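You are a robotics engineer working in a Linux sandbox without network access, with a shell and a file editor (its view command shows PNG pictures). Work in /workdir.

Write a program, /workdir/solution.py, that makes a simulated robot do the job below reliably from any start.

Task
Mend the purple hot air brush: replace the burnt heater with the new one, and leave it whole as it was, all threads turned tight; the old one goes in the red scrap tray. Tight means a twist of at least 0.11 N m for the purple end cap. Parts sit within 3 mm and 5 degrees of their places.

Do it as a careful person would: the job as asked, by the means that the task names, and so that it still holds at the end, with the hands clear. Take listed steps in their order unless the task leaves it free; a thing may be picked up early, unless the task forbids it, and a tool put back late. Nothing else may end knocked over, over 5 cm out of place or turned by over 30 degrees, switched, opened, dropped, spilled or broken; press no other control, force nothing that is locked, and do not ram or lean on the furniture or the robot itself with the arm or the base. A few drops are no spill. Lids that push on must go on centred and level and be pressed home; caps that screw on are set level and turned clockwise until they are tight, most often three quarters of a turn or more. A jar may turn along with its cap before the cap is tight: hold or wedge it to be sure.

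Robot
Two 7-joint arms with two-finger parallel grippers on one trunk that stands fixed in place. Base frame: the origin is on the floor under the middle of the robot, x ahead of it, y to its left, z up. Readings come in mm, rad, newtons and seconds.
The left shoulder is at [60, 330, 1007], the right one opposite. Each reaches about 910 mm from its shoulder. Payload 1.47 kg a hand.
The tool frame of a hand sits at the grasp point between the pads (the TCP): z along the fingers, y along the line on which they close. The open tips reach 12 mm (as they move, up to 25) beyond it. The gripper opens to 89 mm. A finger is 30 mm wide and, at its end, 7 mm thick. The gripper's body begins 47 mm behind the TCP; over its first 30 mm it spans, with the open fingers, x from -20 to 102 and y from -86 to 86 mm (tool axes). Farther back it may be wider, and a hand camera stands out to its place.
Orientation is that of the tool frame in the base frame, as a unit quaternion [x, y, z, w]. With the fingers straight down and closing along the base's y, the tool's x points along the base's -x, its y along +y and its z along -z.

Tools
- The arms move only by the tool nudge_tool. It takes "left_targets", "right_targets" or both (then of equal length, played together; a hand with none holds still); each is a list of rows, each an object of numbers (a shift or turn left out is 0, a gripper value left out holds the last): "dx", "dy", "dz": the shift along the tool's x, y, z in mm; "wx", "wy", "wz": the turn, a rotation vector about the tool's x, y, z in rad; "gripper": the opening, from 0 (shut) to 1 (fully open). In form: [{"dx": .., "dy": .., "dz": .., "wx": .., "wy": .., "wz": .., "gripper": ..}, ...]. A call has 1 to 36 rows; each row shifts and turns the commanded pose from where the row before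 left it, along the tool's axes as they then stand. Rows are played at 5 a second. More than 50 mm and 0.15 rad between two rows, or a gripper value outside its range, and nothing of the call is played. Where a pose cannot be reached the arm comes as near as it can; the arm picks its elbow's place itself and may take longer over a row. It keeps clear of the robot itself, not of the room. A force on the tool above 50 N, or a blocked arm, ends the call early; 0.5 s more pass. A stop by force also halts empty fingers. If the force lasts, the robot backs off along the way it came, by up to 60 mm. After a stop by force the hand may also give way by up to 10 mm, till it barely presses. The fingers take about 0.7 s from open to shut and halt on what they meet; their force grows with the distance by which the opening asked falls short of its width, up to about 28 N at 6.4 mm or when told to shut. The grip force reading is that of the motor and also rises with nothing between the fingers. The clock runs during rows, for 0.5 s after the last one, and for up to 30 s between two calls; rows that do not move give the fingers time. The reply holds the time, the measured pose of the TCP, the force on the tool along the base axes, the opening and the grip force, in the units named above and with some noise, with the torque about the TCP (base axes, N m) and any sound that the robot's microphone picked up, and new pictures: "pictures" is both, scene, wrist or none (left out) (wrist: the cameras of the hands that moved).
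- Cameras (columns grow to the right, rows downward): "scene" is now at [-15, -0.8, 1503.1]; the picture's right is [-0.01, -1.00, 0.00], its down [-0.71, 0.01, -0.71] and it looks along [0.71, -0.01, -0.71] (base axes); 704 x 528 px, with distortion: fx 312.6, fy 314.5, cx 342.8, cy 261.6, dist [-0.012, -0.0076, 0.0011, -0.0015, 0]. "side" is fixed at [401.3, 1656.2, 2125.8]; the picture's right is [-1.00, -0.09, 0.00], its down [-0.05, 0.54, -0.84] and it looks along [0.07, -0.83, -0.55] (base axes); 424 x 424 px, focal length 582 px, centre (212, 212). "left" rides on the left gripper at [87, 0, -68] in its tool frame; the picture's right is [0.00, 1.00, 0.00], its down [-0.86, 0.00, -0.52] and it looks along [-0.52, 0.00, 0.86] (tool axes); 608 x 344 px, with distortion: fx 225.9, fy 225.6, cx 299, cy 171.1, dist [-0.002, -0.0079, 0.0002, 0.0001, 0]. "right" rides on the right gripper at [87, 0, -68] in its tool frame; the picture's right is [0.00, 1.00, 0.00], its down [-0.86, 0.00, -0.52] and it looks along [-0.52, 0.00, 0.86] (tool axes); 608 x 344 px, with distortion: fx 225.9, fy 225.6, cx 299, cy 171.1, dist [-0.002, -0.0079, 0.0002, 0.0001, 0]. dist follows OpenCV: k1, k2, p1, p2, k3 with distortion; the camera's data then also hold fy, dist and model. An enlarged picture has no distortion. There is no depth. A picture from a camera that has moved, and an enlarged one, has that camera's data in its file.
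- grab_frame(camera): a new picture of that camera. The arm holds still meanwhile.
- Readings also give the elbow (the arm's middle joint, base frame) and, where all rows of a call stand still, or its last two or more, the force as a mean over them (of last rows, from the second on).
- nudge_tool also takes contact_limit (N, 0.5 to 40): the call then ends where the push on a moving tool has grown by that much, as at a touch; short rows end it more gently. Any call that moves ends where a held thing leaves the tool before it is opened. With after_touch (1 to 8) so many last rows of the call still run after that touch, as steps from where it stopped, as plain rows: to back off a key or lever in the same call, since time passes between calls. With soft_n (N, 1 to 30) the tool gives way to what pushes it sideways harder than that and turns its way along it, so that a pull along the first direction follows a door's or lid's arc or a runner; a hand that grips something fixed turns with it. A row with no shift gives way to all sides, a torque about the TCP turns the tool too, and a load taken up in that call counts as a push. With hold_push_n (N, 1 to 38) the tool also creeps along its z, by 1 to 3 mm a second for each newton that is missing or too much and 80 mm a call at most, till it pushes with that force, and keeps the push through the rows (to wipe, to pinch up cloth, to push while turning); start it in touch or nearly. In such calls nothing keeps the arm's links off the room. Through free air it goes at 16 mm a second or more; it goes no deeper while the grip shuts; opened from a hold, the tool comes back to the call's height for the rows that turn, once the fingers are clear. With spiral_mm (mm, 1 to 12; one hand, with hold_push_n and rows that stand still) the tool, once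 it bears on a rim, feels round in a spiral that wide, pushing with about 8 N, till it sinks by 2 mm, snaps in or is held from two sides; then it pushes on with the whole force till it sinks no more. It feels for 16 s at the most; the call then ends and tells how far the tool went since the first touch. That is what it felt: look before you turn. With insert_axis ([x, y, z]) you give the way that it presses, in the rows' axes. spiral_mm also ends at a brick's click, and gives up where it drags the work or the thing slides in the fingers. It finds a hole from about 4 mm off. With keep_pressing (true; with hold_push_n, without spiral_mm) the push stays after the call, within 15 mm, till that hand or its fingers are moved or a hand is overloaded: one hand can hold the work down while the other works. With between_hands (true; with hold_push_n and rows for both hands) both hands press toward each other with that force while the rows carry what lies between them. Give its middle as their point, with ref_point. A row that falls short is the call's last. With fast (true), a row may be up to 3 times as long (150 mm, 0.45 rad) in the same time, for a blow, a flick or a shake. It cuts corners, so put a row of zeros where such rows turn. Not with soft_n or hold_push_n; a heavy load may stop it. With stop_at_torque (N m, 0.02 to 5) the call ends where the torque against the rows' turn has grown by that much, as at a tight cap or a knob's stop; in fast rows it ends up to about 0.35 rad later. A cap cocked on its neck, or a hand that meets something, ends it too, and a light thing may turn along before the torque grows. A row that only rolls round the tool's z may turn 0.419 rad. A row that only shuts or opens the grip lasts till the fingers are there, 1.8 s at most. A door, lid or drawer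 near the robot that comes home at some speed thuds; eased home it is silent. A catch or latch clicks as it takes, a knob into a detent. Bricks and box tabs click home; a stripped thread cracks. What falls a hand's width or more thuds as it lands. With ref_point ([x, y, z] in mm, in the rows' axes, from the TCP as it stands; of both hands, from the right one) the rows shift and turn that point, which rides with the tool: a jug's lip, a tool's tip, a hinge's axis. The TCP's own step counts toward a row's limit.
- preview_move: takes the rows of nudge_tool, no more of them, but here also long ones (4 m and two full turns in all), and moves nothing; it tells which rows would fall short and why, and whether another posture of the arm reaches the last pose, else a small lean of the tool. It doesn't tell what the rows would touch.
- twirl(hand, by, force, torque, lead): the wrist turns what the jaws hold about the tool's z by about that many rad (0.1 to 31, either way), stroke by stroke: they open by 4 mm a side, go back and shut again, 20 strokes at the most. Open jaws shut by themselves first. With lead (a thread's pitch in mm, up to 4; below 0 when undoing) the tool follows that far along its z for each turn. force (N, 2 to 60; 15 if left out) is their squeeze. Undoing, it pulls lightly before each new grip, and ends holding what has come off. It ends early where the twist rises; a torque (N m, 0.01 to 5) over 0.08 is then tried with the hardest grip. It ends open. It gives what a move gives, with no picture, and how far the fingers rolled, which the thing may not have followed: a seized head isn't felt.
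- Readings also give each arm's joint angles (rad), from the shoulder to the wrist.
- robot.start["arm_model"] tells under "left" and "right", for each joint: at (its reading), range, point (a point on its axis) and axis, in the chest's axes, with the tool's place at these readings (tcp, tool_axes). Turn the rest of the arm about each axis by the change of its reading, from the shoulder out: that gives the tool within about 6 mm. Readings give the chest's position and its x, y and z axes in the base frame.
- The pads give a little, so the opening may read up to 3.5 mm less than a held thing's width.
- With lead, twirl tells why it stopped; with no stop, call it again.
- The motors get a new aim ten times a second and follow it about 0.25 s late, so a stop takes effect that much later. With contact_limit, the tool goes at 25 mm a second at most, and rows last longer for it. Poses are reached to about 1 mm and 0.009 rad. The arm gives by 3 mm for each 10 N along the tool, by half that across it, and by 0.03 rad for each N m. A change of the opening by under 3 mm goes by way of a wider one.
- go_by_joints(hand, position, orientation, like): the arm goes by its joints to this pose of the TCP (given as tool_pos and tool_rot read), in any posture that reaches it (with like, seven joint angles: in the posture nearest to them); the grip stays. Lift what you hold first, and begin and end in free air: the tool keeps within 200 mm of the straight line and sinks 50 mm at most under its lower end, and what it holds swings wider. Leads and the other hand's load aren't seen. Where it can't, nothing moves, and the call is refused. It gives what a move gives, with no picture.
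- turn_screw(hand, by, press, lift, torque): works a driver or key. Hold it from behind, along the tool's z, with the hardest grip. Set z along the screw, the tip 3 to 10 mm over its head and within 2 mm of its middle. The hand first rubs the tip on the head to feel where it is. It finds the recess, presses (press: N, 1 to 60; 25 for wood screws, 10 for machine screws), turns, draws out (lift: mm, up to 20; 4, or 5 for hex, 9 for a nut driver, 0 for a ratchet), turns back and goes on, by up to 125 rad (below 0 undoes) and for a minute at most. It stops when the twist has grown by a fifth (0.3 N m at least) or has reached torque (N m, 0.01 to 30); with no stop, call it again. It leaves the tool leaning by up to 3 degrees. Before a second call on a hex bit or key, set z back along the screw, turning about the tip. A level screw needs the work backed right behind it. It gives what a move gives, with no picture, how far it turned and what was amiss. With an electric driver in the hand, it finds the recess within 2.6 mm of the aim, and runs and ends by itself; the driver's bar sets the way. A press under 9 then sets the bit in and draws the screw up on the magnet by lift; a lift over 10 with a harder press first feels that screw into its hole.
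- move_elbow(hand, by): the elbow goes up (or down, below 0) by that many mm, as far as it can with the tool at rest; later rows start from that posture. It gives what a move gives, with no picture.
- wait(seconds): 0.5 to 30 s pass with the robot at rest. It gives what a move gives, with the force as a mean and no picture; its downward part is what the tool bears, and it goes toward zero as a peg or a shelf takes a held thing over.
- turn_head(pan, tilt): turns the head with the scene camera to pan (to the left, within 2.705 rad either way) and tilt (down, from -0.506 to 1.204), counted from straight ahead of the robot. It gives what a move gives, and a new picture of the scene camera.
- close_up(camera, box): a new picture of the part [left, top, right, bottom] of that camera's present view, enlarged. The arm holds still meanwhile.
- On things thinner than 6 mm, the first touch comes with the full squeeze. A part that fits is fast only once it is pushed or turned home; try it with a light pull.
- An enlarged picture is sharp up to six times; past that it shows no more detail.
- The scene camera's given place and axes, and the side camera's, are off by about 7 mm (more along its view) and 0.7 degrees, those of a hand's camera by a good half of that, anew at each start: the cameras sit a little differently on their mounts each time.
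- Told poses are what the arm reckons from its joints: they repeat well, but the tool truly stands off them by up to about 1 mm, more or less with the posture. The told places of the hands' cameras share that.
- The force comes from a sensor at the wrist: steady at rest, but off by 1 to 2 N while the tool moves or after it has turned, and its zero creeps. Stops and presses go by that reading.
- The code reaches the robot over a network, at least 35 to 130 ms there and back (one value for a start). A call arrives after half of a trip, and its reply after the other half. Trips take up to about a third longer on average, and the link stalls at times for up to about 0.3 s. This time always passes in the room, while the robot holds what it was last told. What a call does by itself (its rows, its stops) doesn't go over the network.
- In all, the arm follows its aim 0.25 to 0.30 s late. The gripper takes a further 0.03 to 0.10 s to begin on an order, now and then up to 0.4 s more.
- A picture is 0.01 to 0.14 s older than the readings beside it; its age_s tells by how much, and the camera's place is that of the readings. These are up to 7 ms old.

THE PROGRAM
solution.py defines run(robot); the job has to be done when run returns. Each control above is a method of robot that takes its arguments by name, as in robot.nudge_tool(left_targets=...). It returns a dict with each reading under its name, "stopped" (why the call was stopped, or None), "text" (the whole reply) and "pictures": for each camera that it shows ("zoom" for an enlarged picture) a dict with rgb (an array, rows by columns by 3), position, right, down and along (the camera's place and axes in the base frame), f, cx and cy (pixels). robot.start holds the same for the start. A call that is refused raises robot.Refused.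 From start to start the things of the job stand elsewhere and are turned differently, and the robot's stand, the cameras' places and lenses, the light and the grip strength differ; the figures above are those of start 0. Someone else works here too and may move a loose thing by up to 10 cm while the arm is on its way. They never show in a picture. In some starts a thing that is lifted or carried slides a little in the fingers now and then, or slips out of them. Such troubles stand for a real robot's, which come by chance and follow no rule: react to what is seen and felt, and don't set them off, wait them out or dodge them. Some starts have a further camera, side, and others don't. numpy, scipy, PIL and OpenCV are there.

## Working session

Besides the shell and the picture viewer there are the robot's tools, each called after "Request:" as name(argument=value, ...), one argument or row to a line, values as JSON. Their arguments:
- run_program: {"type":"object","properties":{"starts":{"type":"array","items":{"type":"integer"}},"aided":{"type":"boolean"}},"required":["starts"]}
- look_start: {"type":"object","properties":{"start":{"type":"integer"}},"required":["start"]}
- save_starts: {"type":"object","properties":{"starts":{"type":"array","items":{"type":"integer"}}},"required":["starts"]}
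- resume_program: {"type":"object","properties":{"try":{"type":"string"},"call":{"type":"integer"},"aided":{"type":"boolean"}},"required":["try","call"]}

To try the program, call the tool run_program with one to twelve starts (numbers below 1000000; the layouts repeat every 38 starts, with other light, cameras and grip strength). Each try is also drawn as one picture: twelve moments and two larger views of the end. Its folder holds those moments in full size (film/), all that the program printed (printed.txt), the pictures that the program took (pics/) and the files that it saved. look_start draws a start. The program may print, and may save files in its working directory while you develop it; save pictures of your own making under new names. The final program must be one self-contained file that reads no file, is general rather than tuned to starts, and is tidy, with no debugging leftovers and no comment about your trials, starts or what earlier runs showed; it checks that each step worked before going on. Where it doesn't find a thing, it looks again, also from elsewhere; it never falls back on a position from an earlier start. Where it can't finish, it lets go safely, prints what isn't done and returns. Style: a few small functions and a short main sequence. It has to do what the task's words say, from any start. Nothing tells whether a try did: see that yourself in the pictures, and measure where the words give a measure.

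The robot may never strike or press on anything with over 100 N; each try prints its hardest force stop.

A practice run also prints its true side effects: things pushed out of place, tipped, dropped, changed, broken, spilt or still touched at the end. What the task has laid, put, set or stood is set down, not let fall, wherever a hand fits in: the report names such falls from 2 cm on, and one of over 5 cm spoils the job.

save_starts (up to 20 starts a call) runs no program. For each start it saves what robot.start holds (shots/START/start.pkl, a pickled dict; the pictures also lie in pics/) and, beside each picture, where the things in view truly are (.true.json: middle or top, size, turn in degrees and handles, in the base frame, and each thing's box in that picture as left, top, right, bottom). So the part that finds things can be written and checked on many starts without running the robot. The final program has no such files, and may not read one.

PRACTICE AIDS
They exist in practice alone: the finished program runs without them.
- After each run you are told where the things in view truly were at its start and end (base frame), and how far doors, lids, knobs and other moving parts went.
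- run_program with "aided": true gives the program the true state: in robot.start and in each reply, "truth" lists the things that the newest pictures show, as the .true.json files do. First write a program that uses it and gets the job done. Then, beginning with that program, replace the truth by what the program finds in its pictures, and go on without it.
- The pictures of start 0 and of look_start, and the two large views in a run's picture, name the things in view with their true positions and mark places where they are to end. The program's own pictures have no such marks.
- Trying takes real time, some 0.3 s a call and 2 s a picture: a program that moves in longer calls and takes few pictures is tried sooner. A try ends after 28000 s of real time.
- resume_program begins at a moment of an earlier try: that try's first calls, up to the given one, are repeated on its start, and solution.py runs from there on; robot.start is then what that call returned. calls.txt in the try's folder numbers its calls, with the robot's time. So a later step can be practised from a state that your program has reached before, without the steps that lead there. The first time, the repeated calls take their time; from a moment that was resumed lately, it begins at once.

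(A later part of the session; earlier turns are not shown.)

View /workdir/dev/m.png

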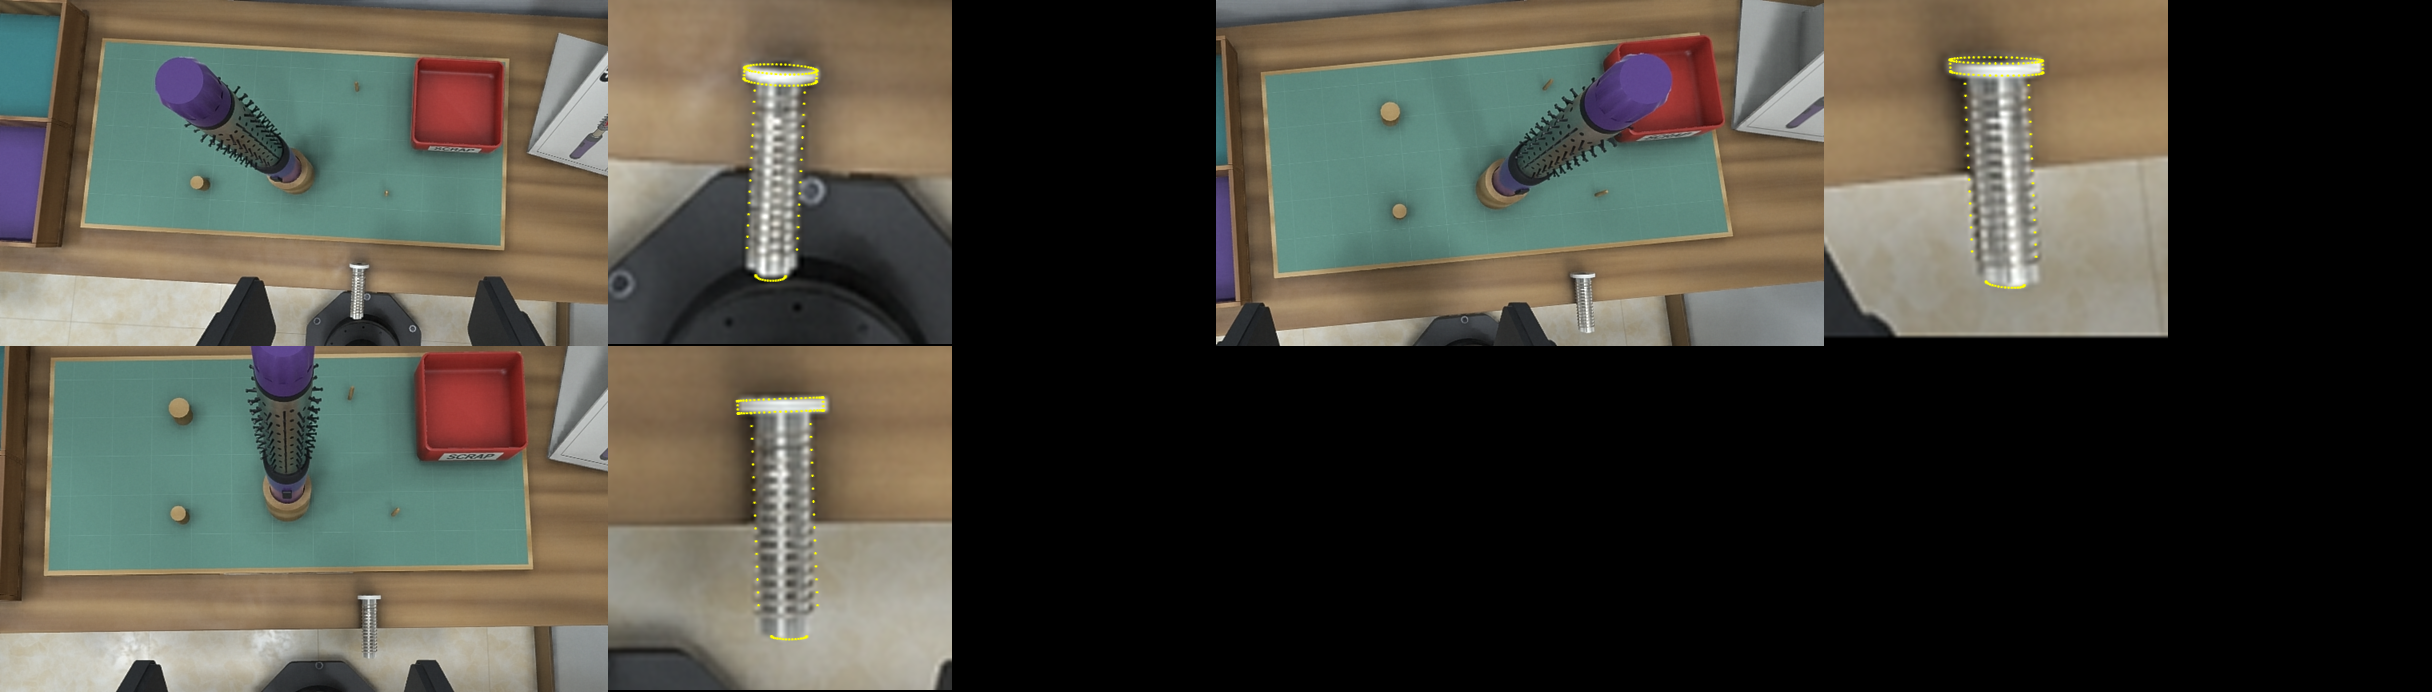

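```bash
cd /workdir; wc -l dev/main.py; sed -n 1,450p dev/main.py
```

```text
923 dev/main.py
"""Replace the burnt heater of a hot air brush that stands in its holder on a green mat.

Heater, mica sleeve, air diffuser and bristle barrel are threaded on a rod and held by the end cap.
Lengths are in mm and angles in degrees. A part's place is its foot, the middle of its lower end.
A hand's pose is (x, y, z, heading, tilt): the fingers point down and lean by tilt toward the
heading, which is the side of the hand that carries the camera.
"""
import itertools
import re
from contextlib import suppress
from dataclasses import dataclass, replace
from functools import partial

import cv2
import numpy as np
from scipy import ndimage
from scipy.optimize import least_squares, minimize
from scipy.spatial.transform import Rotation

EX, EY, UP = np.eye(3)
RISE, TURN = np.eye(5)[2:4]

MAT, TRAY_FLOOR, TRAY_RIM, THREAD = 762, 766, 792, 974  # heights over the floor
PITCH = 0.8     # of the cap's thread
TIGHT = 0.16    # N m on the cap, with a margin over the 0.11 asked for
MARGIN = 20     # that a travelling hand keeps from things
SLACK = 16      # by which the fingers open wider than a part
GIVE = 0.7      # mm by which the arm yields to a newton

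# Colours as the least and greatest hue, saturation and value; hues run from -40 to 320.
MAT_RGB = 88, 120, 105  # in neutral light
GREEN = (115, 0.14, 0.2), (195, 1, 1)
RED = (-20, 0.42, 0.2), (13, 1, 1)
PURPLE = (230, 0.14, 0.12), (305, 1, 1)
ORANGE = (10, 0.45, 0.25), (42, 1, 1)
TAN = (25, 0.12, 0.1), (90, 0.5, 1)
WHITE = (-40, 0, 0.4), (320, 0.22, 1)
DARK = (-40, 0, 0), (320, 1, 0.38)


class Setback(Exception):
    """A step did not work; it may be tried again."""


def require(condition, complaint):
    if not condition:
        raise Setback(complaint)


@dataclass(eq=False)
class Part:
    """A round part; heights count from its foot."""
    name: str
    profile: list       # (height, radius) along its outside
    rims: list          # (height, radius) of the circles that show as edges
    colour: tuple
    match: float        # least edge match at which it counts as seen
    width: float = 0    # between the fingers
    seat: float = 0     # its foot on the brush, over the lower end of the rod's thread
    ignored: float = -1  # edges below this height are not fitted

    @property
    def length(self):
        return self.profile[-1][0]

    @property
    def radius(self):
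        return max(self.width / 2, self.profile[0][1])


CAP = Part("end cap", [(0, 17.1), (18, 17.1), (25, 14.1)],
           [(0, 17.1), (19, 16.7), (25, 14.1)], PURPLE, 0.22, width=34, seat=2.5)
BARREL = Part("bristle barrel", [(0, 17.55), (100, 17.55)],
              [(0, 17.55), (100, 17.55), (100, 3.15)], DARK, 0.19, width=47, seat=-100)
DIFFUSER = Part("air diffuser", [(0, 13.05), (9, 13.05), (15, 10.2)],
                [(0, 13.05), (9, 13.05), (15, 10.2), (15, 3.15)], ORANGE, 0.26, width=26, seat=-20)
SLEEVE = Part("mica sleeve", [(0, 12.45), (76, 12.45)],
              [(0, 12.45), (76, 12.45), (76, 11.05)], TAN, 0.26, width=24, seat=-96)
HEATER = Part("new heater", [(0, 13.35), (4, 13.35), (4.1, 9.2), (66, 9.2), (76, 5.5)],
              [(0, 13.35), (4, 13.35), (76, 5.5), (76, 3.15)], WHITE, 0.26, width=19, seat=-100)
BURNT = replace(HEATER, name="burnt heater", colour=DARK)
TIP = Part("rod's thread", [(0.7, 2.45), (7, 2.45), (8, 1.45)], [(0.7, 2.45), (7, 2.45)], WHITE, 0.28)


# Seeing

def unit(vectors):
    return vectors / np.linalg.norm(vectors, axis=-1, keepdims=True)


def square_to(axes, vectors):
    """The directions at right angles to the axes that come nearest to the vectors."""
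    return unit(np.cross(axes, np.cross(vectors, axes)))


def grid(low, high, step, height):
    """Level points between two corners, in rows along x and columns along y."""
    x, y = np.mgrid[low[0]:high[0]:step, low[1]:high[1]:step]
    return np.dstack([x, y, np.full(x.shape, float(height))])


class View:
    """A picture with its camera."""

    def __init__(self, picture, mount_error):
        told = np.array([picture[key] for key in ("right", "down", "along")])
        self.eye = picture["position"] + mount_error[:3] @ told
        self.axes = Rotation.from_rotvec(mount_error[3:]).as_matrix() @ told
        self.picture, self.rgb, self.f = picture, picture["rgb"], picture["f"]
        self.size, self.gain = np.array(self.rgb.shape[1::-1]), 1

    def project(self, points):
        local = (points - self.eye) @ self.axes.T
        return (self.picture["cx"], self.picture["cy"]) + self.f * local[..., :2] / np.maximum(local[..., 2:], 1)

    def covers(self, points):
        pixels = self.project(points)
        return ((pixels > 0) & (pixels < self.size)).all(-1)

    def sample(self, image, points):
        """An image's values at a two-dimensional array of points."""
        return cv2.remap(image, self.project(points).astype(np.float32), None, cv2.INTER_LINEAR)

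    def balanced(self, brush):
        """This view, with its colours corrected by the mat around the brush."""
        cells = grid(brush - (60, 200, 0), brush + (150, 200, 0), 6, MAT)
        self.gain = MAT_RGB / np.median(self.sample(self.rgb, cells)[self.covers(cells)], axis=0)
        return self

    def mask(self, colour):
        hsv = cv2.cvtColor(np.float32(cv2.blur(self.rgb, (3, 3)) / 255 * self.gain), cv2.COLOR_RGB2HSV)
        hsv[..., 0] = (hsv[..., 0] + 40) % 360 - 40
        return ((hsv >= colour[0]) & (hsv <= colour[1])).all(2).astype(np.float32)

    def edges(self, point, blur):
        """The products gx gx, gx gy and gy gy of the colour gradients, blurred by so many mm at the point."""
        blur = max(0.8, blur * self.f / np.linalg.norm(point - self.eye))
        image = cv2.GaussianBlur(np.log(self.rgb.astype(np.float32) + 25), None, blur)
        gx, gy = (cv2.Sobel(image, -1, *order, scale=0.31 * blur) for order in ((1, 0), (0, 1)))
        return np.dstack([(gx * gx).sum(2), (gx * gy).sum(2), (gy * gy).sum(2)])


def outline(part, foot, axis, view):
    """Points on the part's visible edges, and the edges' directions."""
    side = np.cross(axis, view.eye - foot + 1e-3)
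    distance, side = np.linalg.norm(side), unit(side)
    front = np.cross(side, axis)
    points, tangents = [], []
    for height, radius in part.rims:
        angle = np.linspace(0, 2 * np.pi, int(24 + 2 * radius), endpoint=False)[:, None]
        points.append(foot + height * axis + radius * (np.cos(angle) * front + np.sin(angle) * side))
        tangents.append(np.cos(angle) * side - np.sin(angle) * front)
    for (low, radius), (high, upper) in zip(part.profile, part.profile[1:]):
        if radius == upper and distance > 2 * radius:
            heights = np.linspace(low, high, int(4 + (high - low) / 5))[:, None]
            cos = radius / distance
            for sin in np.sqrt(1 - cos ** 2) * np.array([-1, 1]):
                points.append(foot + heights * axis + radius * (cos * front + sin * side))
                tangents.append(np.tile(axis, (len(heights), 1)))
    points, tangents = np.vstack(points), np.vstack(tangents)
    sight = points - foot + np.geomspace(1, 110, 40)[:, None, None] * unit(view.eye - points)
    solid = np.interp(sight @ axis, *np.transpose(part.profile), left=0, right=0)
    shown = (np.linalg.norm(np.cross(sight, axis), axis=-1) > solid - 0.2).all(0) & ((points - foot) @ axis > part.ignored)
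    return points[shown], tangents[shown]


def edge_match(part, foot, axis, view, edges, hinge=EY):
    """A function that rates changes of the part's pose (a shift, and a lean in rad about its top) from 0 to 1."""
    points, tangents = outline(part, foot, axis, view)
    tx, ty = unit(view.project(points + 0.1 * tangents) - view.project(points)).T
    normals = np.stack([ty * ty, -2 * tx * ty, tx * tx], 1)
    swing = np.cross(hinge, points - foot - part.length * axis)

    def rate(changes):
        g = view.sample(edges, points + changes[:, None, :3] + changes[:, None, 3:] * swing)
        across = np.abs((g * normals).sum(-1))
        edge = np.maximum(0, np.sqrt(across) - 1.5 * np.sqrt(np.abs(g[..., 0] + g[..., 2] - across)))
        return (edge / (edge + 0.15)).mean(1)
    return rate


def shift(direction, step, span):
    """A freedom for fit: one step as a change of pose, and how many to try either way."""
    return [*(step * direction), 0], int(span / step)


def lean(part, step, span):
    """A freedom for fit that swings the part's foot."""
    return [0, 0, 0, step / part.length], int(span / step)


def fit(part, foot, axis, views, freedoms, hinge=EY):
    """Fit the part's edges to the views; gives its foot, its axis and the match."""
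    steps = np.array([step for step, _ in freedoms], float)
    trials = np.array(list(itertools.product(*(range(-n, n + 1) for _, n in freedoms))))
    for blur in (0.5, 0.3, 0.15):
        top = foot + part.length * axis
        rates = [edge_match(part, foot, axis, view, view.edges(top, blur), hinge) for view in views]

        def match(counts):
            return np.mean([rate(counts @ steps) for rate in rates], axis=0)
        scores = np.concatenate([match(chunk) for chunk in np.array_split(trials, len(trials) // 2000 + 1)])
        simplex = trials[scores.argmax()] + 0.5 * np.eye(len(steps) + 1, len(steps), -1)
        best = minimize(lambda counts: -match(counts[None])[0], simplex[0], method="Nelder-Mead",
                        options=dict(initial_simplex=simplex, xatol=0.02, fatol=1e-4))
        change = best.x @ steps
        axis = Rotation.from_rotvec(hinge * change[3]).apply(axis)
        foot, trials = top + change[:3] - part.length * axis, np.zeros((1, len(steps)))
    return foot, axis, -best.fun


def see(part, foot, views, spread, rise=0):
    """The foot of the upright part, within spread sideways and rise in height of a guess, or None."""
    freedoms = [shift(EX, 1, spread), shift(EY, 1, spread)]
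    if rise:
        freedoms.append(shift(UP, 1 if len(views) > 1 else 3, rise))
    foot, _, match = fit(part, foot, UP, views, freedoms)
    return foot if match > part.match else None


def lying_axis(part, yaw):
    taper = (part.profile[-2][1] - part.profile[0][1]) / part.length
    return unit(np.array([np.cos(np.radians(yaw)), np.sin(np.radians(yaw)), taper]))


def fit_loose(part, foot, axis, views):
    """Fit the part as it stands, or as it lies either way round."""
    if axis[2] > 0.9:
        return fit(part, foot, axis, views, [shift(EX, 1, 6), shift(EY, 1, 6)])
    freedoms = [shift(axis, 2, 14), shift(np.cross(UP, axis), 1.5, 14), shift(UP, 3, 15), lean(part, 2, 10)]
    flipped = foot + part.length * axis * (1, 1, 0), axis * (-1, -1, 1)
    return max((fit(part, *guess, views, freedoms, UP) for guess in ((foot, axis), flipped)), key=lambda found: found[2])


def scan(part, axes, view, low, high):
    """Feet and axes between two corners for which a wide view looks like the part, the likeliest first."""
    edges, mask, found = view.edges(low, 0.5), view.mask(part.colour), []
    changes = np.array([(x, y, 0, 0) for x in range(-20, 20, 2) for y in range(-20, 20, 2)], float)
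    for axis in axes:
        inside = np.array([part.length * share * axis + part.width / 3 * side
                           for share in (0.4, 0.6, 0.8, 1) for side in (EX, EY, -EX, -EY)])
        for tile in grid(low, high + 20, 40, MAT + (1 - axis[2]) * part.width / 2).reshape(-1, 3):
            coloured = view.sample(mask, tile + inside + changes[:, None, :3]).mean(1)
            if coloured.max() > 0.3 and view.covers(tile + inside).all():
                scores = (coloured > 0.3) * (edge_match(part, tile, axis, view, edges)(changes) + 0.1 * coloured)
                found.append((tile + changes[scores.argmax(), :3], axis, scores.max()))
    return [(foot, axis) for foot, axis, score in sorted(found, key=lambda guess: -guess[2]) if score > 0.3]


class Camera:
    def __init__(self, robot, name):
        self.robot, self.name = robot, name
        self.told = robot.start["pictures"][name]
        self.mount_error = np.zeros(6)

    def look(self, points, margin):
        """A close-up of the points, with so many mm around them."""
        view, points = View(self.told, self.mount_error), np.reshape(points, (-1, 3))
        pixels = view.project(points)
        extent = np.ptp(pixels, axis=0) + 2 * margin * view.f / np.linalg.norm(points - view.eye, axis=1).min()
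        size = view.size * np.clip((extent / view.size).max(), 1 / 6, 1)
        corner = np.clip((pixels.min(0) + pixels.max(0) - size) / 2, 0, view.size - size)
        reply = self.robot.close_up(camera=self.name, box=[int(edge) for edge in (*corner, *(corner + size))])
        return View(reply["pictures"]["zoom"], self.mount_error)

    def look_at(self, part, foot, spread, axis=UP):
        return self.look([foot, foot + part.length * axis], part.width / 2 + spread)

    def find(self, part, foot, spread, rise=0):
        return see(part, foot, [self.look_at(part, foot, spread + 4)], spread, rise)

    def calibrate(self, views, cap, doubt, spread=20):
        """Learn how the camera sits on its mount from views of the cap, known to within doubt; gives its foot."""
        feet = [see(CAP, cap, [view], spread, 12) for view in views]
        seen = [(view.picture, view.axes @ (foot + 15 * UP - view.eye))
                for view, foot in zip(views, feet) if foot is not None]
        require(len(seen) > 0.7 * len(views), f"the {self.name} camera does not see the end cap")

        def misfit(guess):
            terms = [(guess[:3] - cap) / (doubt, doubt, 0.3), guess[3:6] / 4, guess[6:] / 0.007]
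            for picture, middle in seen:
                view, ray = View(picture, guess[3:]), unit(middle)
                error = view.axes @ (guess[:3] + 15 * UP - view.eye) - middle
                terms += [np.cross(error, ray) / 0.3, [error @ ray * 135 ** 2 / (middle @ middle)]]
            return np.concatenate(terms)
        best = least_squares(misfit, np.r_[cap, self.mount_error], loss="soft_l1", f_scale=2).x
        self.mount_error = best[3:]
        return best[:3]


# Moving

def attitude(poses):
    """The tool's axes at one pose or several."""
    heading, tilt = poses[..., 3], poses[..., 4]
    return Rotation.from_euler("xyz", np.stack([180 + 0 * tilt, -tilt, heading], -1), degrees=True).as_matrix()


def fingertips(tilt):
    """How far the tilted fingers reach below the tool's point."""
    return 25 * np.cos(np.radians(tilt)) + 15 * np.sin(np.radians(abs(tilt)))


def grasp_pose(part, foot, heading, tilt, back=0):
    """Where a hand holds the part by its upper end, with the fingertips above its foot, or so much farther back."""
    pose = np.r_[foot + max(part.length - 3, fingertips(tilt) + 3) * UP, heading, tilt]
    return pose - np.r_[back * attitude(pose)[:, 2], 0, 0]


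def righting_poses(part, foot, axis):
    """Where a hand holds the lying part so that a quarter turn of its tilt stands the part up."""
    yaw, table = np.degrees(np.arctan2(axis[1], axis[0])), foot[2] - part.radius
    for turn, tilt, upright in ((0, -30, 60), (0, -20, 70), (180, 55, -35), (180, 62, -28)):
        point = foot + max(part.length - 24, fingertips(upright) + 3) * axis
        for turns in (-360, 0, 360):
            yield np.r_[point[:2], table + fingertips(tilt) + 2, yaw + turn + turns, tilt]


class Hand:
    POSTURE = [1.1, 0.5, -1.1, 1.5, 0.5, 1.3, 0.0]  # joint angles well away from their limits

    def __init__(self, robot, side):
        self.robot, self.side = robot, side
        self.sign = 1 if side == "left" else -1
        self.shoulder = np.array([60, 330 * self.sign, 1007])
        self.home = np.array([320, 430 * self.sign, 1120, 0, 10.0])
        self.camera = Camera(robot, side)
        self.load = self.hold = None  # the part in the fingers; its foot and axis in the tool's frame
        self.latched = False          # whether the last sound of a catch was a snap, and not a pop
        self.origin = self.aim = self.tool(robot.start)
        self.read(robot.start)

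    def tool(self, reply):
        return np.array(reply[self.side + "_tool_pos"]), Rotation.from_quat(reply[self.side + "_tool_rot"]).as_matrix()

    def read(self, reply):
        self.position, self.axes = self.tool(reply)
        self.width = reply[self.side + "_gripper_width"]
        self.force = np.array(reply[self.side + "_contact_force"])
        self.twist = reply[self.side + "_torque"][2]
        self.roll = self.sign * np.degrees(reply[self.side + "_joint angles"][6])
        for sound in re.findall("heard:.*(snap|pop)", reply["text"]):
            self.latched = sound == "snap"
        first, turn = self.robot.start["pictures"][self.side], self.axes @ self.origin[1].T
        self.camera.told = dict(first, position=self.position + turn @ (first["position"] - self.origin[0]),
                                **{key: turn @ first[key] for key in ("right", "down", "along")})
        return reply

    def nudge(self, rows, **options):
        """Play rows; tells whether they ran to their end."""
        return not self.read(self.robot.nudge_tool(**{self.side + "_targets": rows}, **options))["stopped"]

    def azimuth(self, points):
        return np.degrees(np.arctan2(points[..., 1] - self.shoulder[1], points[..., 0] - self.shoulder[0]))

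    @property
    def pose(self):
        """The commanded pose, its heading counted the way that the wrist has turned."""
        _, pitch, heading = Rotation.from_matrix(self.aim[1]).as_euler("xyz", degrees=True)
        turns = round((self.azimuth(self.position) + self.roll - heading) / 360)
        return np.r_[self.aim[0], heading + 360 * turns, -pitch]

    @property
    def foot(self):
        return self.position + self.axes @ self.hold[0]

    @property
    def unloaded(self):
        """Where the tool would be if nothing pushed on it."""
        return self.position - GIVE * self.force * (np.linalg.norm(self.force) > 2.5)

    def move(self, goal, step=40, **options):
        """Go straight to a pose in rows of at most step; tells whether nothing stopped the hand."""
        change = goal - self.pose
        count = int(max(np.linalg.norm(change[:3]) / step, np.hypot(*change[3:]) / (20 if "fast" in options else 7)))
        rows, (position, axes) = [], self.aim
        for pose in np.linspace(self.pose, goal, count + 2)[1:]:
            row = *((pose[:3] - position) @ axes), *Rotation.from_matrix(axes.T @ attitude(pose)).as_rotvec()
            rows.append(dict(zip(("dx", "dy", "dz", "wx", "wy", "wz"), map(float, row))))
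            position, axes = pose[:3], attitude(pose)
        free = all(self.nudge(rows[first:first + 36], **options) for first in range(0, len(rows), 36))
        reached = self.unloaded if free else self.position
        trust = 0.3 if free and np.linalg.norm(reached - position) < 2 else 1
        self.aim = (position + trust * (reached - position),
                    Rotation.from_matrix([axes, self.axes]).mean([1 - trust, trust]).as_matrix())
        return free

    def go(self, goal, step=40, **options):
        """Move, and make sure that the hand gets there."""
        for _ in range(2):
            require(self.move(goal, step, **options), f"the {self.side} hand was stopped on its way")
            if np.linalg.norm(self.position - goal[:3]) < 2:
                return
        require(np.linalg.norm(self.position - goal[:3]) < 6, f"the {self.side} hand fell short")

    def open(self, width):
        self.load = None
        self.nudge([dict(gripper=width / 89)])

    def close_on(self, part, foot, axis=UP):
        self.nudge([dict(gripper=0)])
        if abs(self.width - part.width) > 4:
            self.open(part.width + SLACK)
            raise Setback(f"the fingers missed the {part.name}")
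        self.load, self.hold = part, np.array([foot - self.position, axis]) @ self.axes * (1, 0, 1)

    def check_load(self):
        """See how the part sits in the fingers; it may have slid."""
        part, foot, axis, hinge = self.load, self.foot, self.axes @ self.hold[1], self.axes[:, 1]
        require(self.width > part.width - 5, f"the {part.name} slipped out of the fingers")
        views, ahead = [self.camera.look_at(part, foot, 14, axis)], np.cross(hinge, axis)
        kept = fit(part, foot, axis, views, [shift(hinge, 1, 1), shift(ahead, 1, 2)])
        slid = fit(part, foot, axis, views, [shift(hinge, 1, 0), shift(ahead, 1, 12), shift(axis, 3, 15),
                                             lean(part, 1.5, part.length / 5)], hinge)
        foot, axis, _ = slid if slid[2] > kept[2] + 0.1 else kept
        self.hold = np.array([foot - self.position, axis]) @ self.axes * (1, 0, 1)

    def placing(self, foot, heading):
        """The pose that holds the load upright with its foot there."""
        pose = np.r_[foot, heading, np.degrees(np.arctan2(self.hold[1, 0], -self.hold[1, 2]))]
        return pose - np.r_[attitude(pose) @ self.hold[0], 0, 0]

    def lower(self, by, push=3.5, step=1.5):
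        """Go down slowly until something pushes back; tells whether it did."""
        return not self.move(self.pose - by * RISE, step, contact_limit=push)

    def feel_for_hole(self):
        self.move(self.pose + 2 * RISE)
        self.nudge([{}] * 3, hold_push_n=8, spiral_mm=5, insert_axis=(-UP @ self.axes).tolist())
        self.aim = self.unloaded, self.axes
        self.ease()

    def ease(self):
        """Stop pushing."""
        self.move(np.r_[self.position, self.pose[3:]])

    def lift(self, by, pull):
        """Raise the load unless that takes more than the pull; tells whether it came free."""
        return self.move(self.pose + 8 * RISE, pull / 7, contact_limit=pull) and \
            self.move(self.pose + max(by - 8, 0) * RISE, 5, contact_limit=pull)

    def press_home(self):
        """Press the load into its catch; where no snap is heard, try it with a pull."""
        self.lower(10, 8, 0.7)
        self.ease()
        if not self.latched:
            require(not self.lift(8, 3), f"the {self.load.name} has not snapped in")
            self.lower(10, 8, 0.7)
            self.ease()
```

```bash
cd /workdir; sed -n 451,1000p dev/main.py
```

```text
    def forearm(self, poses):
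        """Where the wrist and the raised elbow are at these poses."""
        along, elbow = attitude(poses)[..., 2], np.zeros(3)
        flange = poses[..., :3] - 247 * along - self.shoulder
        for _ in range(2):
            wrist = flange + 76 * square_to(along, elbow - flange)
            stretch = np.linalg.norm(wrist, axis=-1, keepdims=True)
            cos = np.clip((stretch ** 2 + 298 ** 2 - 351 ** 2) / (2 * 298 * stretch), -1, 1)
            elbow = 298 * (cos * unit(wrist) + np.sqrt(1 - cos ** 2) * square_to(wrist, UP))
        return wrist + self.shoulder, elbow + self.shoulder

    def spare_reach(self, poses):
        """How much farther the arm could stretch, or its wrist turn or straighten, at these poses."""
        wrist, elbow = self.forearm(poses)
        bend = np.degrees(np.arccos((unit(wrist - elbow) * attitude(poses)[..., 2]).sum(-1)))
        return np.min([643 - np.linalg.norm(wrist - self.shoulder, axis=-1),
                       140 - np.abs(poses[..., 3] - self.azimuth(poses)), bend - 15], axis=0)

    def balls(self, poses, opening):
        """For each pose the centres of balls that cover the forearm, the hand and its load; and their radii."""
        bars = [((x, -y, z), (x, y, z), radius) for x, y, z, radius in (
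            (0, opening / 2, 11, 15), (0, opening / 2 + 12, -17, 16), (0, 36 + 0.38 * opening, -50, 18),  # fingers
            (3, 28, -72, 26), (0, 16, -105, 38), (-36, 15, -102, 22))]                                    # body
        bars += [((89, 0, -84), (86, 0, -108), 19), ((86, 0, -112), (30, 0, -112), 15),                   # camera
                 ((0, 0, -180), (0, 0, -260), 55)]                                                        # wrist
        if self.load:
            radius = self.load.radius
            bars.append(((1, radius) @ self.hold, (1, self.load.length) @ self.hold, radius))
        axes = attitude(poses)
        bars = [(*(poses[:, :3] + axes @ end for end in ends), radius) for *ends, radius in bars]
        bars.append((*self.forearm(poses), 80))
        return np.hstack([np.linspace(a, b, 7, axis=1) for a, b, _ in bars]), np.repeat([bar[2] for bar in bars], 7)


def route(start, goal, clearance):
    """Poses that lead from start to goal, as clear of things as those two allow."""
    ends = np.array([start, goal])
    gaps = clearance(ends)

    def free(a, b):
        poses = np.linspace(a, b, int(np.linalg.norm(b - a) / 8) + 2)
        wanted = (gaps + 0.1 * np.linalg.norm(poses[:, None] - ends, axis=2)).min(1)
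        return (clearance(poses) > np.minimum(wanted, MARGIN) - 2).all()

    require(gaps.min() > 2, "there is no room for the hand")
    if free(start, goal):
        return [goal]
    vias = np.random.default_rng(0).uniform(ends.min(0) - (150, 150, 0, 20, 0), ends.max(0) + (100, 150, 100, 20, 0), (800, 5))
    vias = vias[clearance(vias) > gaps.min().clip(max=MARGIN)]
    firsts, lasts = ([via for via in vias if free(end, via)] for end in ends)
    ways = np.reshape([(start, a, b, goal) for a in firsts for b in lasts], (-1, 4, 5))
    for way in ways[np.argsort(np.linalg.norm(np.diff(ways, axis=1), axis=2).sum(1))][:5000]:
        if free(way[1], way[2]):
            return way[2:] if (way[1] == way[2]).all() else way[1:]
    raise Setback("there is no clear way for the hand")


# The job

class Bench:
    """What is known of the bench, and the steps of the repair."""

    def __init__(self, robot):
        self.robot = robot
        self.hands = [Hand(robot, "left"), Hand(robot, "right")]
        self.head = Camera(robot, "scene")
        self.rod = None     # the lower end of the rod's thread
        self.mat = None     # its least and greatest corner
        self.feet = {}      # of the parts whose place is known
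        self.turn = 0       # the hands' preferred heading, off the arm's line

    def hands_near(self, point):
        return sorted(self.hands, key=lambda hand: np.linalg.norm(point - hand.shoulder))

    @property
    def main(self):
        """The hand that does the fine work on the brush."""
        return self.hands_near(self.rod)[0]

    def seat(self, part):
        return self.rod + part.seat * UP

    def on_rod(self, foot):
        return np.linalg.norm((foot - self.rod)[:2]) < 15

    def shift_rod(self, rod):
        self.feet.update({part: foot + rod - self.rod for part, foot in self.feet.items() if self.on_rod(foot)})
        self.rod = rod

    # Finding things

    def find_brush(self):
        """Look for a purple cap over a barrel that is not, a purple handle and the green mat."""
        cells = grid((380, -450), (900, 450), 3, 0)
        pan, tilt = self.robot.start["head pan, tilt"]
        for turn in (0, 0.4, -0.4):
            self.head.told = self.robot.turn_head(pan=pan + turn, tilt=tilt)["pictures"]["scene"]
            view = self.head.look([cells + MAT * UP, cells + (THREAD + 30) * UP], 0)
            purple, green = view.mask(PURPLE), view.mask(GREEN)
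            probes = [(purple, y, THREAD + z) for y in (-9, 9) for z in (6, 14, 22, -130, -145)]
            probes += [(1 - purple, y, THREAD + z) for y, z in ((-28, 14), (28, 14), (0, 50), (0, -35), (0, -70))]
            probes += [(green, y, MAT) for y in (-70, -45, 45, 70)]
            score = np.mean([view.sample(mask, cells + (0, y, z)) for mask, y, z in probes], axis=0)
            guess = cells.reshape(-1, 3)[ndimage.gaussian_filter(score, 1.5).argmax()] + THREAD * UP
            cap = self.head.find(CAP, guess, 20) if score.max() > 0.7 else None
            if cap is not None:
                return cap
        raise Setback("the brush is not in sight")

    def patch(self, colour, height):
        """Cells around the brush, and which of them the head sees in large patches of that colour."""
        cells = grid(self.rod - (170, 400, 0), self.rod + (270, 400, 0), 4, height)
        view = self.head.look(cells, 0).balanced(self.rod)
        labels, _ = ndimage.label(ndimage.binary_opening(view.sample(view.mask(colour), cells) > 0.5))
        sizes = np.bincount(labels[np.abs(cells[..., 1] - self.rod[1]) < 270], minlength=labels.max() + 1)
        return cells, (labels > 0) & (sizes[labels] > 200)

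    def find_mat(self):
        cells, green = self.patch(GREEN, MAT)
        require(green.sum() > 3000, "the mat is not in sight")
        return np.array([cells[green].min(0), cells[green].max(0)])

    def find_tray(self):
        cells, red = self.patch(RED, (TRAY_FLOOR + TRAY_RIM) / 2)
        require(red.sum() > 400, "the scrap tray is not in sight")
        return np.r_[cv2.minEnclosingCircle(cells[red][:, :2].astype(np.float32))[0], TRAY_FLOOR]

    def free_spot(self, hand):
        """A bare place on the mat, best on that hand's side, with room for the hand around it."""
        cells, bare = self.patch(GREEN, MAT)
        room = [4 * ndimage.distance_transform_edt(bare), np.linalg.norm((cells - self.rod)[..., :2], axis=2) / 3]
        room += [np.linalg.norm(cells - foot, axis=2) / 2 for foot in self.feet.values()]
        room += [np.abs(cells[..., 1] - corner[1]) / 1.4 for corner in self.mat]
        room.append(np.where(hand.sign * (cells[..., 1] - self.rod[1]) > 0, 44, 33))
        room = np.min(room, axis=0).ravel()
        best = (room - 0.03 * np.linalg.norm(cells - hand.shoulder, axis=2).ravel()).argmax()
        require(room[best] > 28, "there is no free place on the mat")
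        return cells.reshape(-1, 3)[best]

    def views_from(self, hand, position, attitudes, points, margin):
        """Close-ups from a position, at the attitudes (heading off the arm's line, tilt) or the nearest in reach."""
        hand.open(80)
        poses = np.array([np.r_[position, hand.azimuth(position) + turn, tilt]
                          for turn in range(-90, 91, 10) for tilt in range(0, 61, 5)])
        cramped, views = 10 * np.maximum(MARGIN - self.clearance(hand, poses), 0), []
        for turn, tilt in attitudes:
            costs = cramped + np.abs(poses[:, 3:] - (hand.azimuth(position) + turn, tilt)) @ (1, 1.5)
            self.travel(hand, poses[costs.argmin()])
            views.append(hand.camera.look(points, margin))
        return views

    def sight_rod(self):
        """Measure the rod's tip from two sides, for the brush may shift in its holder; gives the views."""
        views = self.views_from(self.main, self.rod + 72 * UP, [(-60, 0), (60, 0)], [self.rod - 25 * UP, self.rod + 25 * UP], 21)
        rod = see(TIP, self.rod + 2 * UP, views, 6, 5)
        if rod is not None:
            self.shift_rod(rod)
        return views

    def find_on_rod(self, part):
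        views = self.sight_rod()
        return see(replace(part, ignored=part.length - 26, match=0.2), self.seat(part) + 6 * UP, views, 4, 10)

    def search(self, part, axes):
        """Look for a part from several places over the mat; gives its foot and axis, or None."""
        hand, region = self.main, self.mat + ((-110, -20, 0), (20, 20, 0))
        for offset in ((-120, -120), (-120, 150), (-180, 0)):
            position = self.rod + (*offset, 80)
            view, = self.views_from(hand, position, [(-hand.azimuth(position), 35)], region, 80)
            guesses = [(foot, axis) for foot, axis in scan(part, axes, view.balanced(self.rod), *region)
                       if all(np.linalg.norm((foot - other)[:2]) > 20 for other in (self.rod, *self.feet.values()))]
            fits = [fit_loose(part, foot, axis, [hand.camera.look_at(part, foot, 14, axis)]) for foot, axis in guesses[:4]]
            *found, match = max(fits, key=lambda found: found[2], default=[0])
            if match > 1.45 * part.match:
                return found
        return None

    def note(self, part, foot):
        """Keep where a part was seen, or forget its place if it was not."""
        self.feet.pop(part, None)
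        require(foot is not None, f"the {part.name} is not where it should be")
        self.feet[part] = foot
        return foot

    def locate(self, part):
        """Where the part stands; if that is not known, it is sought, and stood up if it lies."""
        if part in self.feet:
            return self.feet[part]
        standing = self.search(part, [UP])
        foot = standing[0] if standing else self.find_on_rod(part)
        if foot is None:
            lying = self.search(part, [lying_axis(part, yaw) for yaw in range(0, 360, 8)])
            require(lying, f"the {part.name} is nowhere in sight")
            foot = self.stand_up(part, *lying)
        return self.note(part, foot)

    # Getting about

    def clearance(self, hand, poses, grasping=None):
        """For each pose the least gap between the hand and the things around it; less than MARGIN out of reach."""
        centres, radii = hand.balls(poses, grasping.width + SLACK if grasping else hand.width)
        x, y, z = centres.transpose(2, 0, 1)
        posts = [(self.rod + 8 * UP, 3), (self.rod - 100 * UP, 22), (self.rod - 170 * UP, 30)]  # rod, handle, holder
        posts += [(foot + part.length * UP, part.width / 2) for part, foot in self.feet.items() if part is not grasping]
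        aside, over = np.stack([(np.hypot(x - top[0], y - top[1]) - radius, z - top[2]) for top, radius in posts], 1)
        gaps = list(np.where((aside > 0) & (over > 0), np.hypot(aside, over), np.maximum(aside, over)))
        low, high = self.mat[0] - 35, self.mat[1] + 35  # a wall stands behind the mat, the leaflet to its right
        gaps += [high[0] - x, np.max([y - low[1], low[0] - x, z - MAT - 270], axis=0)]
        if not grasping:
            gaps.append(z - TRAY_RIM)
        return np.minimum((np.min(gaps, axis=0) - radii).min(1), MARGIN + 2 * hand.spare_reach(poses))

    def above(self, hand, pose):
        """The pose raised until the hand and its load are clear."""
        lifts = np.arange(0, 180, 3)
        gaps = self.clearance(hand, pose + np.outer(lifts, RISE))
        return pose + lifts[(np.minimum(gaps, MARGIN) - 0.1 * lifts).argmax()] * RISE

    def travel(self, hand, goal):
        """Rise clear and go to where the goal lies straight below, with the other hand out of the way."""
        if goal is not hand.home:
            self.rest(next(other for other in self.hands if other is not hand))
        start = self.above(hand, hand.pose)
        if start[2] > hand.pose[2]:
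            hand.go(start, 15)
        for pose in route(start, self.above(hand, goal), lambda poses: self.clearance(hand, poses)):
            hand.go(pose)

    def rest(self, hand):
        if np.linalg.norm(hand.pose - hand.home) > 10:
            if self.mat is not None:
                self.travel(hand, hand.home)
            with suppress(self.robot.Refused):
                hand.read(self.robot.go_by_joints(hand=hand.side, position=hand.home[:3].tolist(), like=hand.POSTURE,
                                                  orientation=Rotation.from_matrix(attitude(hand.home)).as_quat().tolist()))
                hand.aim = hand.position, hand.axes
            hand.go(hand.home, contact_limit=15)  # a guarded move also zeroes the force sensor

    def best_pose(self, hand, part, foot, pose_at):
        """The cost and pose of the best heading for handling the part there: roomy, and near the arm's line."""
        turns = np.arange(-150, 151, 5)
        poses = np.array([pose_at(hand.azimuth(self.rod) + turn) for turn in turns])
        if self.on_rod(foot):
            gaps, lift = np.full(len(poses), MARGIN), self.rod[2] + TIP.length - foot[2]
        else:
            gaps, lift = self.clearance(hand, poses, part), TRAY_RIM - MAT
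        costs = 0.03 * np.abs(turns - self.turn) + 0.2 * np.maximum(15 - gaps, 0) ** 2
        spare = np.minimum(hand.spare_reach(poses), hand.spare_reach(poses + (lift + MARGIN + 4) * RISE))
        costs[(gaps < 3) | (spare < 0)] = np.inf
        return costs.min(), poses[costs.argmin()]

    def choose_grasp(self, part, foot, target):
        """The hand and pose to take the part with, if possible such that it can be brought to the target."""
        usual, backs = (20, (0, 9)) if part.length > 30 else (0, (0,))
        hands, options = self.hands_near(target), []
        for hand, tilt, back in itertools.product(hands, range(-10, usual + 31, 10), backs):
            cost, pose = self.best_pose(hand, part, foot, partial(grasp_pose, part, foot, tilt=tilt, back=back))
            onward, _ = self.best_pose(hand, part, target, partial(grasp_pose, part, target, tilt=tilt, back=back))
            cost += min(onward, 20) + 0.2 * abs(tilt - usual) + 0.5 * back + 15 * hands.index(hand)
            options.append((cost, hand, pose))
        cost, hand, pose = min(options, key=lambda option: option[0])
        require(cost < np.inf, f"no hand can get at the {part.name}")
        return hand, pose

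    # Handling parts

    def pick(self, part, target):
        """Take hold of a part, on the rod or wherever it stands, and free it; gives the hand."""
        foot = self.locate(part)
        hand, pose = self.choose_grasp(part, foot, target)
        hand.open(part.width + SLACK)
        self.travel(hand, pose)
        for height in (hand.pose[2] - pose[2], 0):
            if not self.on_rod(foot):
                pose[:3] += self.note(part, hand.camera.find(part, foot, 8 if height else 5)) - foot
                foot = self.feet[part]
            if np.linalg.norm(pose[:2] - hand.position[:2]) > 1:
                hand.go(pose + height * RISE, contact_limit=6)
            if height:
                hand.go(pose, 4, contact_limit=6)
        hand.close_on(part, self.feet.pop(part))
        require(self.draw_off(hand), f"the {part.name} sticks")
        return hand

    def draw_off(self, hand, pull=12):
        """Lift the load, and clear of the rod if it is on it; tells whether it came free."""
        return hand.lift(self.on_rod(hand.foot) * (self.rod[2] + TIP.length + 8 - hand.foot[2]), pull)

    def bring(self, hand, foot):
        """Carry the load until it hangs upright a little over that place."""
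        cost, pose = self.best_pose(hand, hand.load, foot, lambda heading: hand.placing(foot, heading))
        require(cost < np.inf, f"the {hand.load.name} cannot be brought to its place in this grip")
        self.travel(hand, pose)
        height = hand.pose[2] - pose[2]
        hand.check_load()
        hand.go(hand.placing(foot + height * UP, pose[3]))
        hand.move(hand.placing(foot + 8 * UP, pose[3]), 4, contact_limit=5)

    def let_go(self, hand):
        part, foot = hand.load, hand.foot
        hand.open(part.width + SLACK)
        self.feet[part] = foot
        hand.go(self.above(hand, hand.pose), 15)

    def set_down(self, hand, spot):
        part = hand.load
        self.bring(hand, spot)
        touched = hand.lower(25)
        require(touched and hand.foot[2] < spot[2] + 13, f"the {part.name} did not come to stand")
        self.let_go(hand)
        return self.note(part, hand.camera.find(part, spot, 12))

    def stand_up(self, part, foot, axis):
        self.rest(self.main)
        spots = {hand: self.free_spot(hand) for hand in self.hands}
        ends = np.array([foot, foot + part.length * axis])
        views = self.views_from(self.hands_near(foot)[0], ends.mean(0) + 110 * UP, [(-60, 10), (60, 10)], ends, 45)
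        foot, axis, match = fit_loose(part, foot, axis, views)
        require(match > part.match, f"the {part.name} does not lie where it seemed to")
        gap, hand, pose = max(((self.clearance(hand, pose[None], part)[0], hand, pose) for hand in self.hands_near(foot)
                               for pose in righting_poses(part, foot, axis)), key=lambda option: min(option[0], 2 * MARGIN))
        require(gap > 5, f"no hand can get at the lying {part.name}")
        hand.open(part.width + SLACK)
        self.travel(hand, pose)
        hand.go(pose + 6 * RISE, 4, contact_limit=6)
        hand.lower(12)
        hand.go(hand.pose + 2.5 * RISE)
        hand.close_on(part, foot, axis)
        return self.set_down(hand, spots[hand])

    def thread(self, hand):
        """Lower the load over the rod onto its seat, feeling for the hole where it catches."""
        part = hand.load
        seat = self.seat(part)[2]
        self.bring(hand, self.rod + TIP.length * UP)
        for attempt in range(5):
            if attempt > 1:
                hand.feel_for_hole()
            touched = hand.lower(hand.foot[2] - seat + (9 if attempt else 6), 8 if attempt else 4, 2)
            if hand.foot[2] > seat + 3:
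                hand.check_load()
            if hand.foot[2] < seat + 3:
                return require(touched, f"the {part.name} did not meet its seat")
        raise Setback(f"the {part.name} does not go onto the rod")

    def stroke(self, hand):
        """The tilt and the two headings between which the hand can turn the cap."""
        for tilt in (0, 10, 20, 30):
            headings = [heading for heading in hand.azimuth(self.rod) + np.arange(-135, 136, 15)
                        if hand.spare_reach(grasp_pose(CAP, self.rod + 12 * UP, heading, tilt)) > 0]
            if len(headings) > 6:
                return tilt, headings[0], headings[-1]
        raise Setback("the end cap is out of reach")

    def cap_grips(self, direction):
        """Grip the cap again and again; gives the poses to turn it to, anticlockwise for direction 1."""
        hand, foot = self.main, self.locate(CAP)
        tilt, *ends = self.stroke(hand)
        first, last = ends[::direction]
        hand.open(CAP.width + SLACK)
        self.travel(hand, grasp_pose(CAP, foot, np.mean(ends), tilt + 10))
        hand.go(grasp_pose(CAP, foot + 4 * UP, np.mean(ends), tilt), 4, contact_limit=6)
        for _ in range(int(7 * 360 / np.ptp(ends))):
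            foot = np.r_[foot[:2], self.note(CAP, hand.camera.find(CAP, foot, 4, 3))[2]]
            hand.go(grasp_pose(CAP, foot + 2 * UP, first, tilt), fast=True)
            hand.close_on(CAP, foot)
            yield hand.pose + (last - first) * (TURN + PITCH / 360 * RISE)
            hand.open(CAP.width + SLACK)
        raise Setback("the end cap turns without end")

    def unscrew_cap(self):
        """Turn the cap until it lifts off; gives the hand that holds it."""
        hand = self.main
        for pose in self.cap_grips(1):
            hand.move(pose, fast=True)
            if self.draw_off(hand, 6):
                del self.feet[CAP]
                return hand

    # The steps

    def clear_hands(self):
        """Stand whatever a hand still holds on the mat, and take the hands away."""
        for hand in self.hands:
            if hand.load and hand.width < hand.load.width - 8:
                hand.open(hand.load.width + SLACK)
            elif hand.load and self.draw_off(hand, 6):
                self.set_down(hand, self.free_spot(hand))
            elif hand.load:
                self.let_go(hand)
            self.rest(hand)

    def survey(self):
        """Find the brush and the mat, and calibrate the cameras on the end cap."""
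        self.rod = self.find_brush()
        self.mat = self.find_mat()
        self.feet = {part: self.seat(part) for part in (CAP, BARREL, DIFFUSER, SLEEVE, BURNT)}
        cap = see(CAP, self.rod, self.views_from(self.main, self.rod + 90 * UP, [(0, 35)], self.rod, 90), 66, 6)
        require(cap is not None, "the end cap is not where the head saw it")
        self.shift_rod(np.r_[cap[:2], THREAD])
        for hand, doubt in zip(self.hands_near(self.rod), (20, 0.7)):
            views = self.views_from(hand, self.rod + 72 * UP, [(0, 35), (-90, 0), (0, 0), (90, 0)], self.rod + 12 * UP, 36)
            cap = hand.camera.calibrate(views, self.rod, doubt)
            if hand is self.main:
                self.shift_rod(cap)
        self.rest(hand)
        self.head.calibrate([self.head.look_at(CAP, self.rod, 40)], self.rod, 0.3, 66)
        self.mat = self.find_mat()

    def take_off(self, part):
        spot = self.free_spot(self.main)
        if self.on_rod(self.locate(part)):
            if part is not CAP:
                self.sight_rod()
            self.set_down(self.unscrew_cap() if part is CAP else self.pick(part, spot), spot)

    def scrap(self, part):
        tray = self.find_tray()
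        self.sight_rod()
        foot = self.set_down(self.pick(part, tray), tray)
        self.clear_hands()
        require(np.linalg.norm(self.find_tray() - foot) < 45, f"the {part.name} is not in the tray")

    def put_on(self, part):
        self.sight_rod()
        hand = self.pick(part, self.seat(part))
        self.thread(hand)
        if part is HEATER:
            hand.press_home()
        self.let_go(hand)
        foot = self.note(part, self.find_on_rod(part))
        require(np.linalg.norm(foot - self.seat(part)) < 4, f"the {part.name} is not on its seat")

    def tighten_cap(self):
        """Run the cap down, then turn it in small steps until the twist holds."""
        hand = self.main
        for pose in self.cap_grips(-1):
            hand.move(pose, hold_push_n=4, stop_at_torque=0.08)
            twists = [0]
            while hand.pose[3] > pose[3] + 6 and min(twists[-2:]) < TIGHT:
                hand.move(hand.pose - 6 * TURN)
                twists.append(hand.twist)
            if min(twists[-2:]) > TIGHT:
                return self.let_go(hand)

    def persist(self, step, *parts):
        """Try a step until it works, each time with empty hands and from other sides; tells whether it did."""
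        for self.turn in (0, 0, 60, -60, 90, -90):
            try:
                self.clear_hands()
                step(*parts)
                return True
            except (Setback, self.robot.Refused) as reason:
                print(f"Setback: {reason}.")
        return False


def describe(step, *parts):
    return " ".join([step.__name__.replace("_", " "), *(f"the {part.name}" for part in parts)])


def run(robot):
    bench = Bench(robot)
    steps = [(bench.survey,), (bench.locate, HEATER),
             *((bench.take_off, part) for part in (CAP, BARREL, DIFFUSER, SLEEVE)),
             (bench.scrap, BURNT),
             *((bench.put_on, part) for part in (HEATER, SLEEVE, DIFFUSER, BARREL, CAP)),
             (bench.tighten_cap,)]
    while steps and bench.persist(*steps[0]):
        steps.pop(0)
    if not bench.persist(bench.clear_hands):
        steps.append((bench.clear_hands,))
    print("Not done: " + "; ".join(describe(*step) for step in steps) + "." if steps else "The brush is mended.")
```

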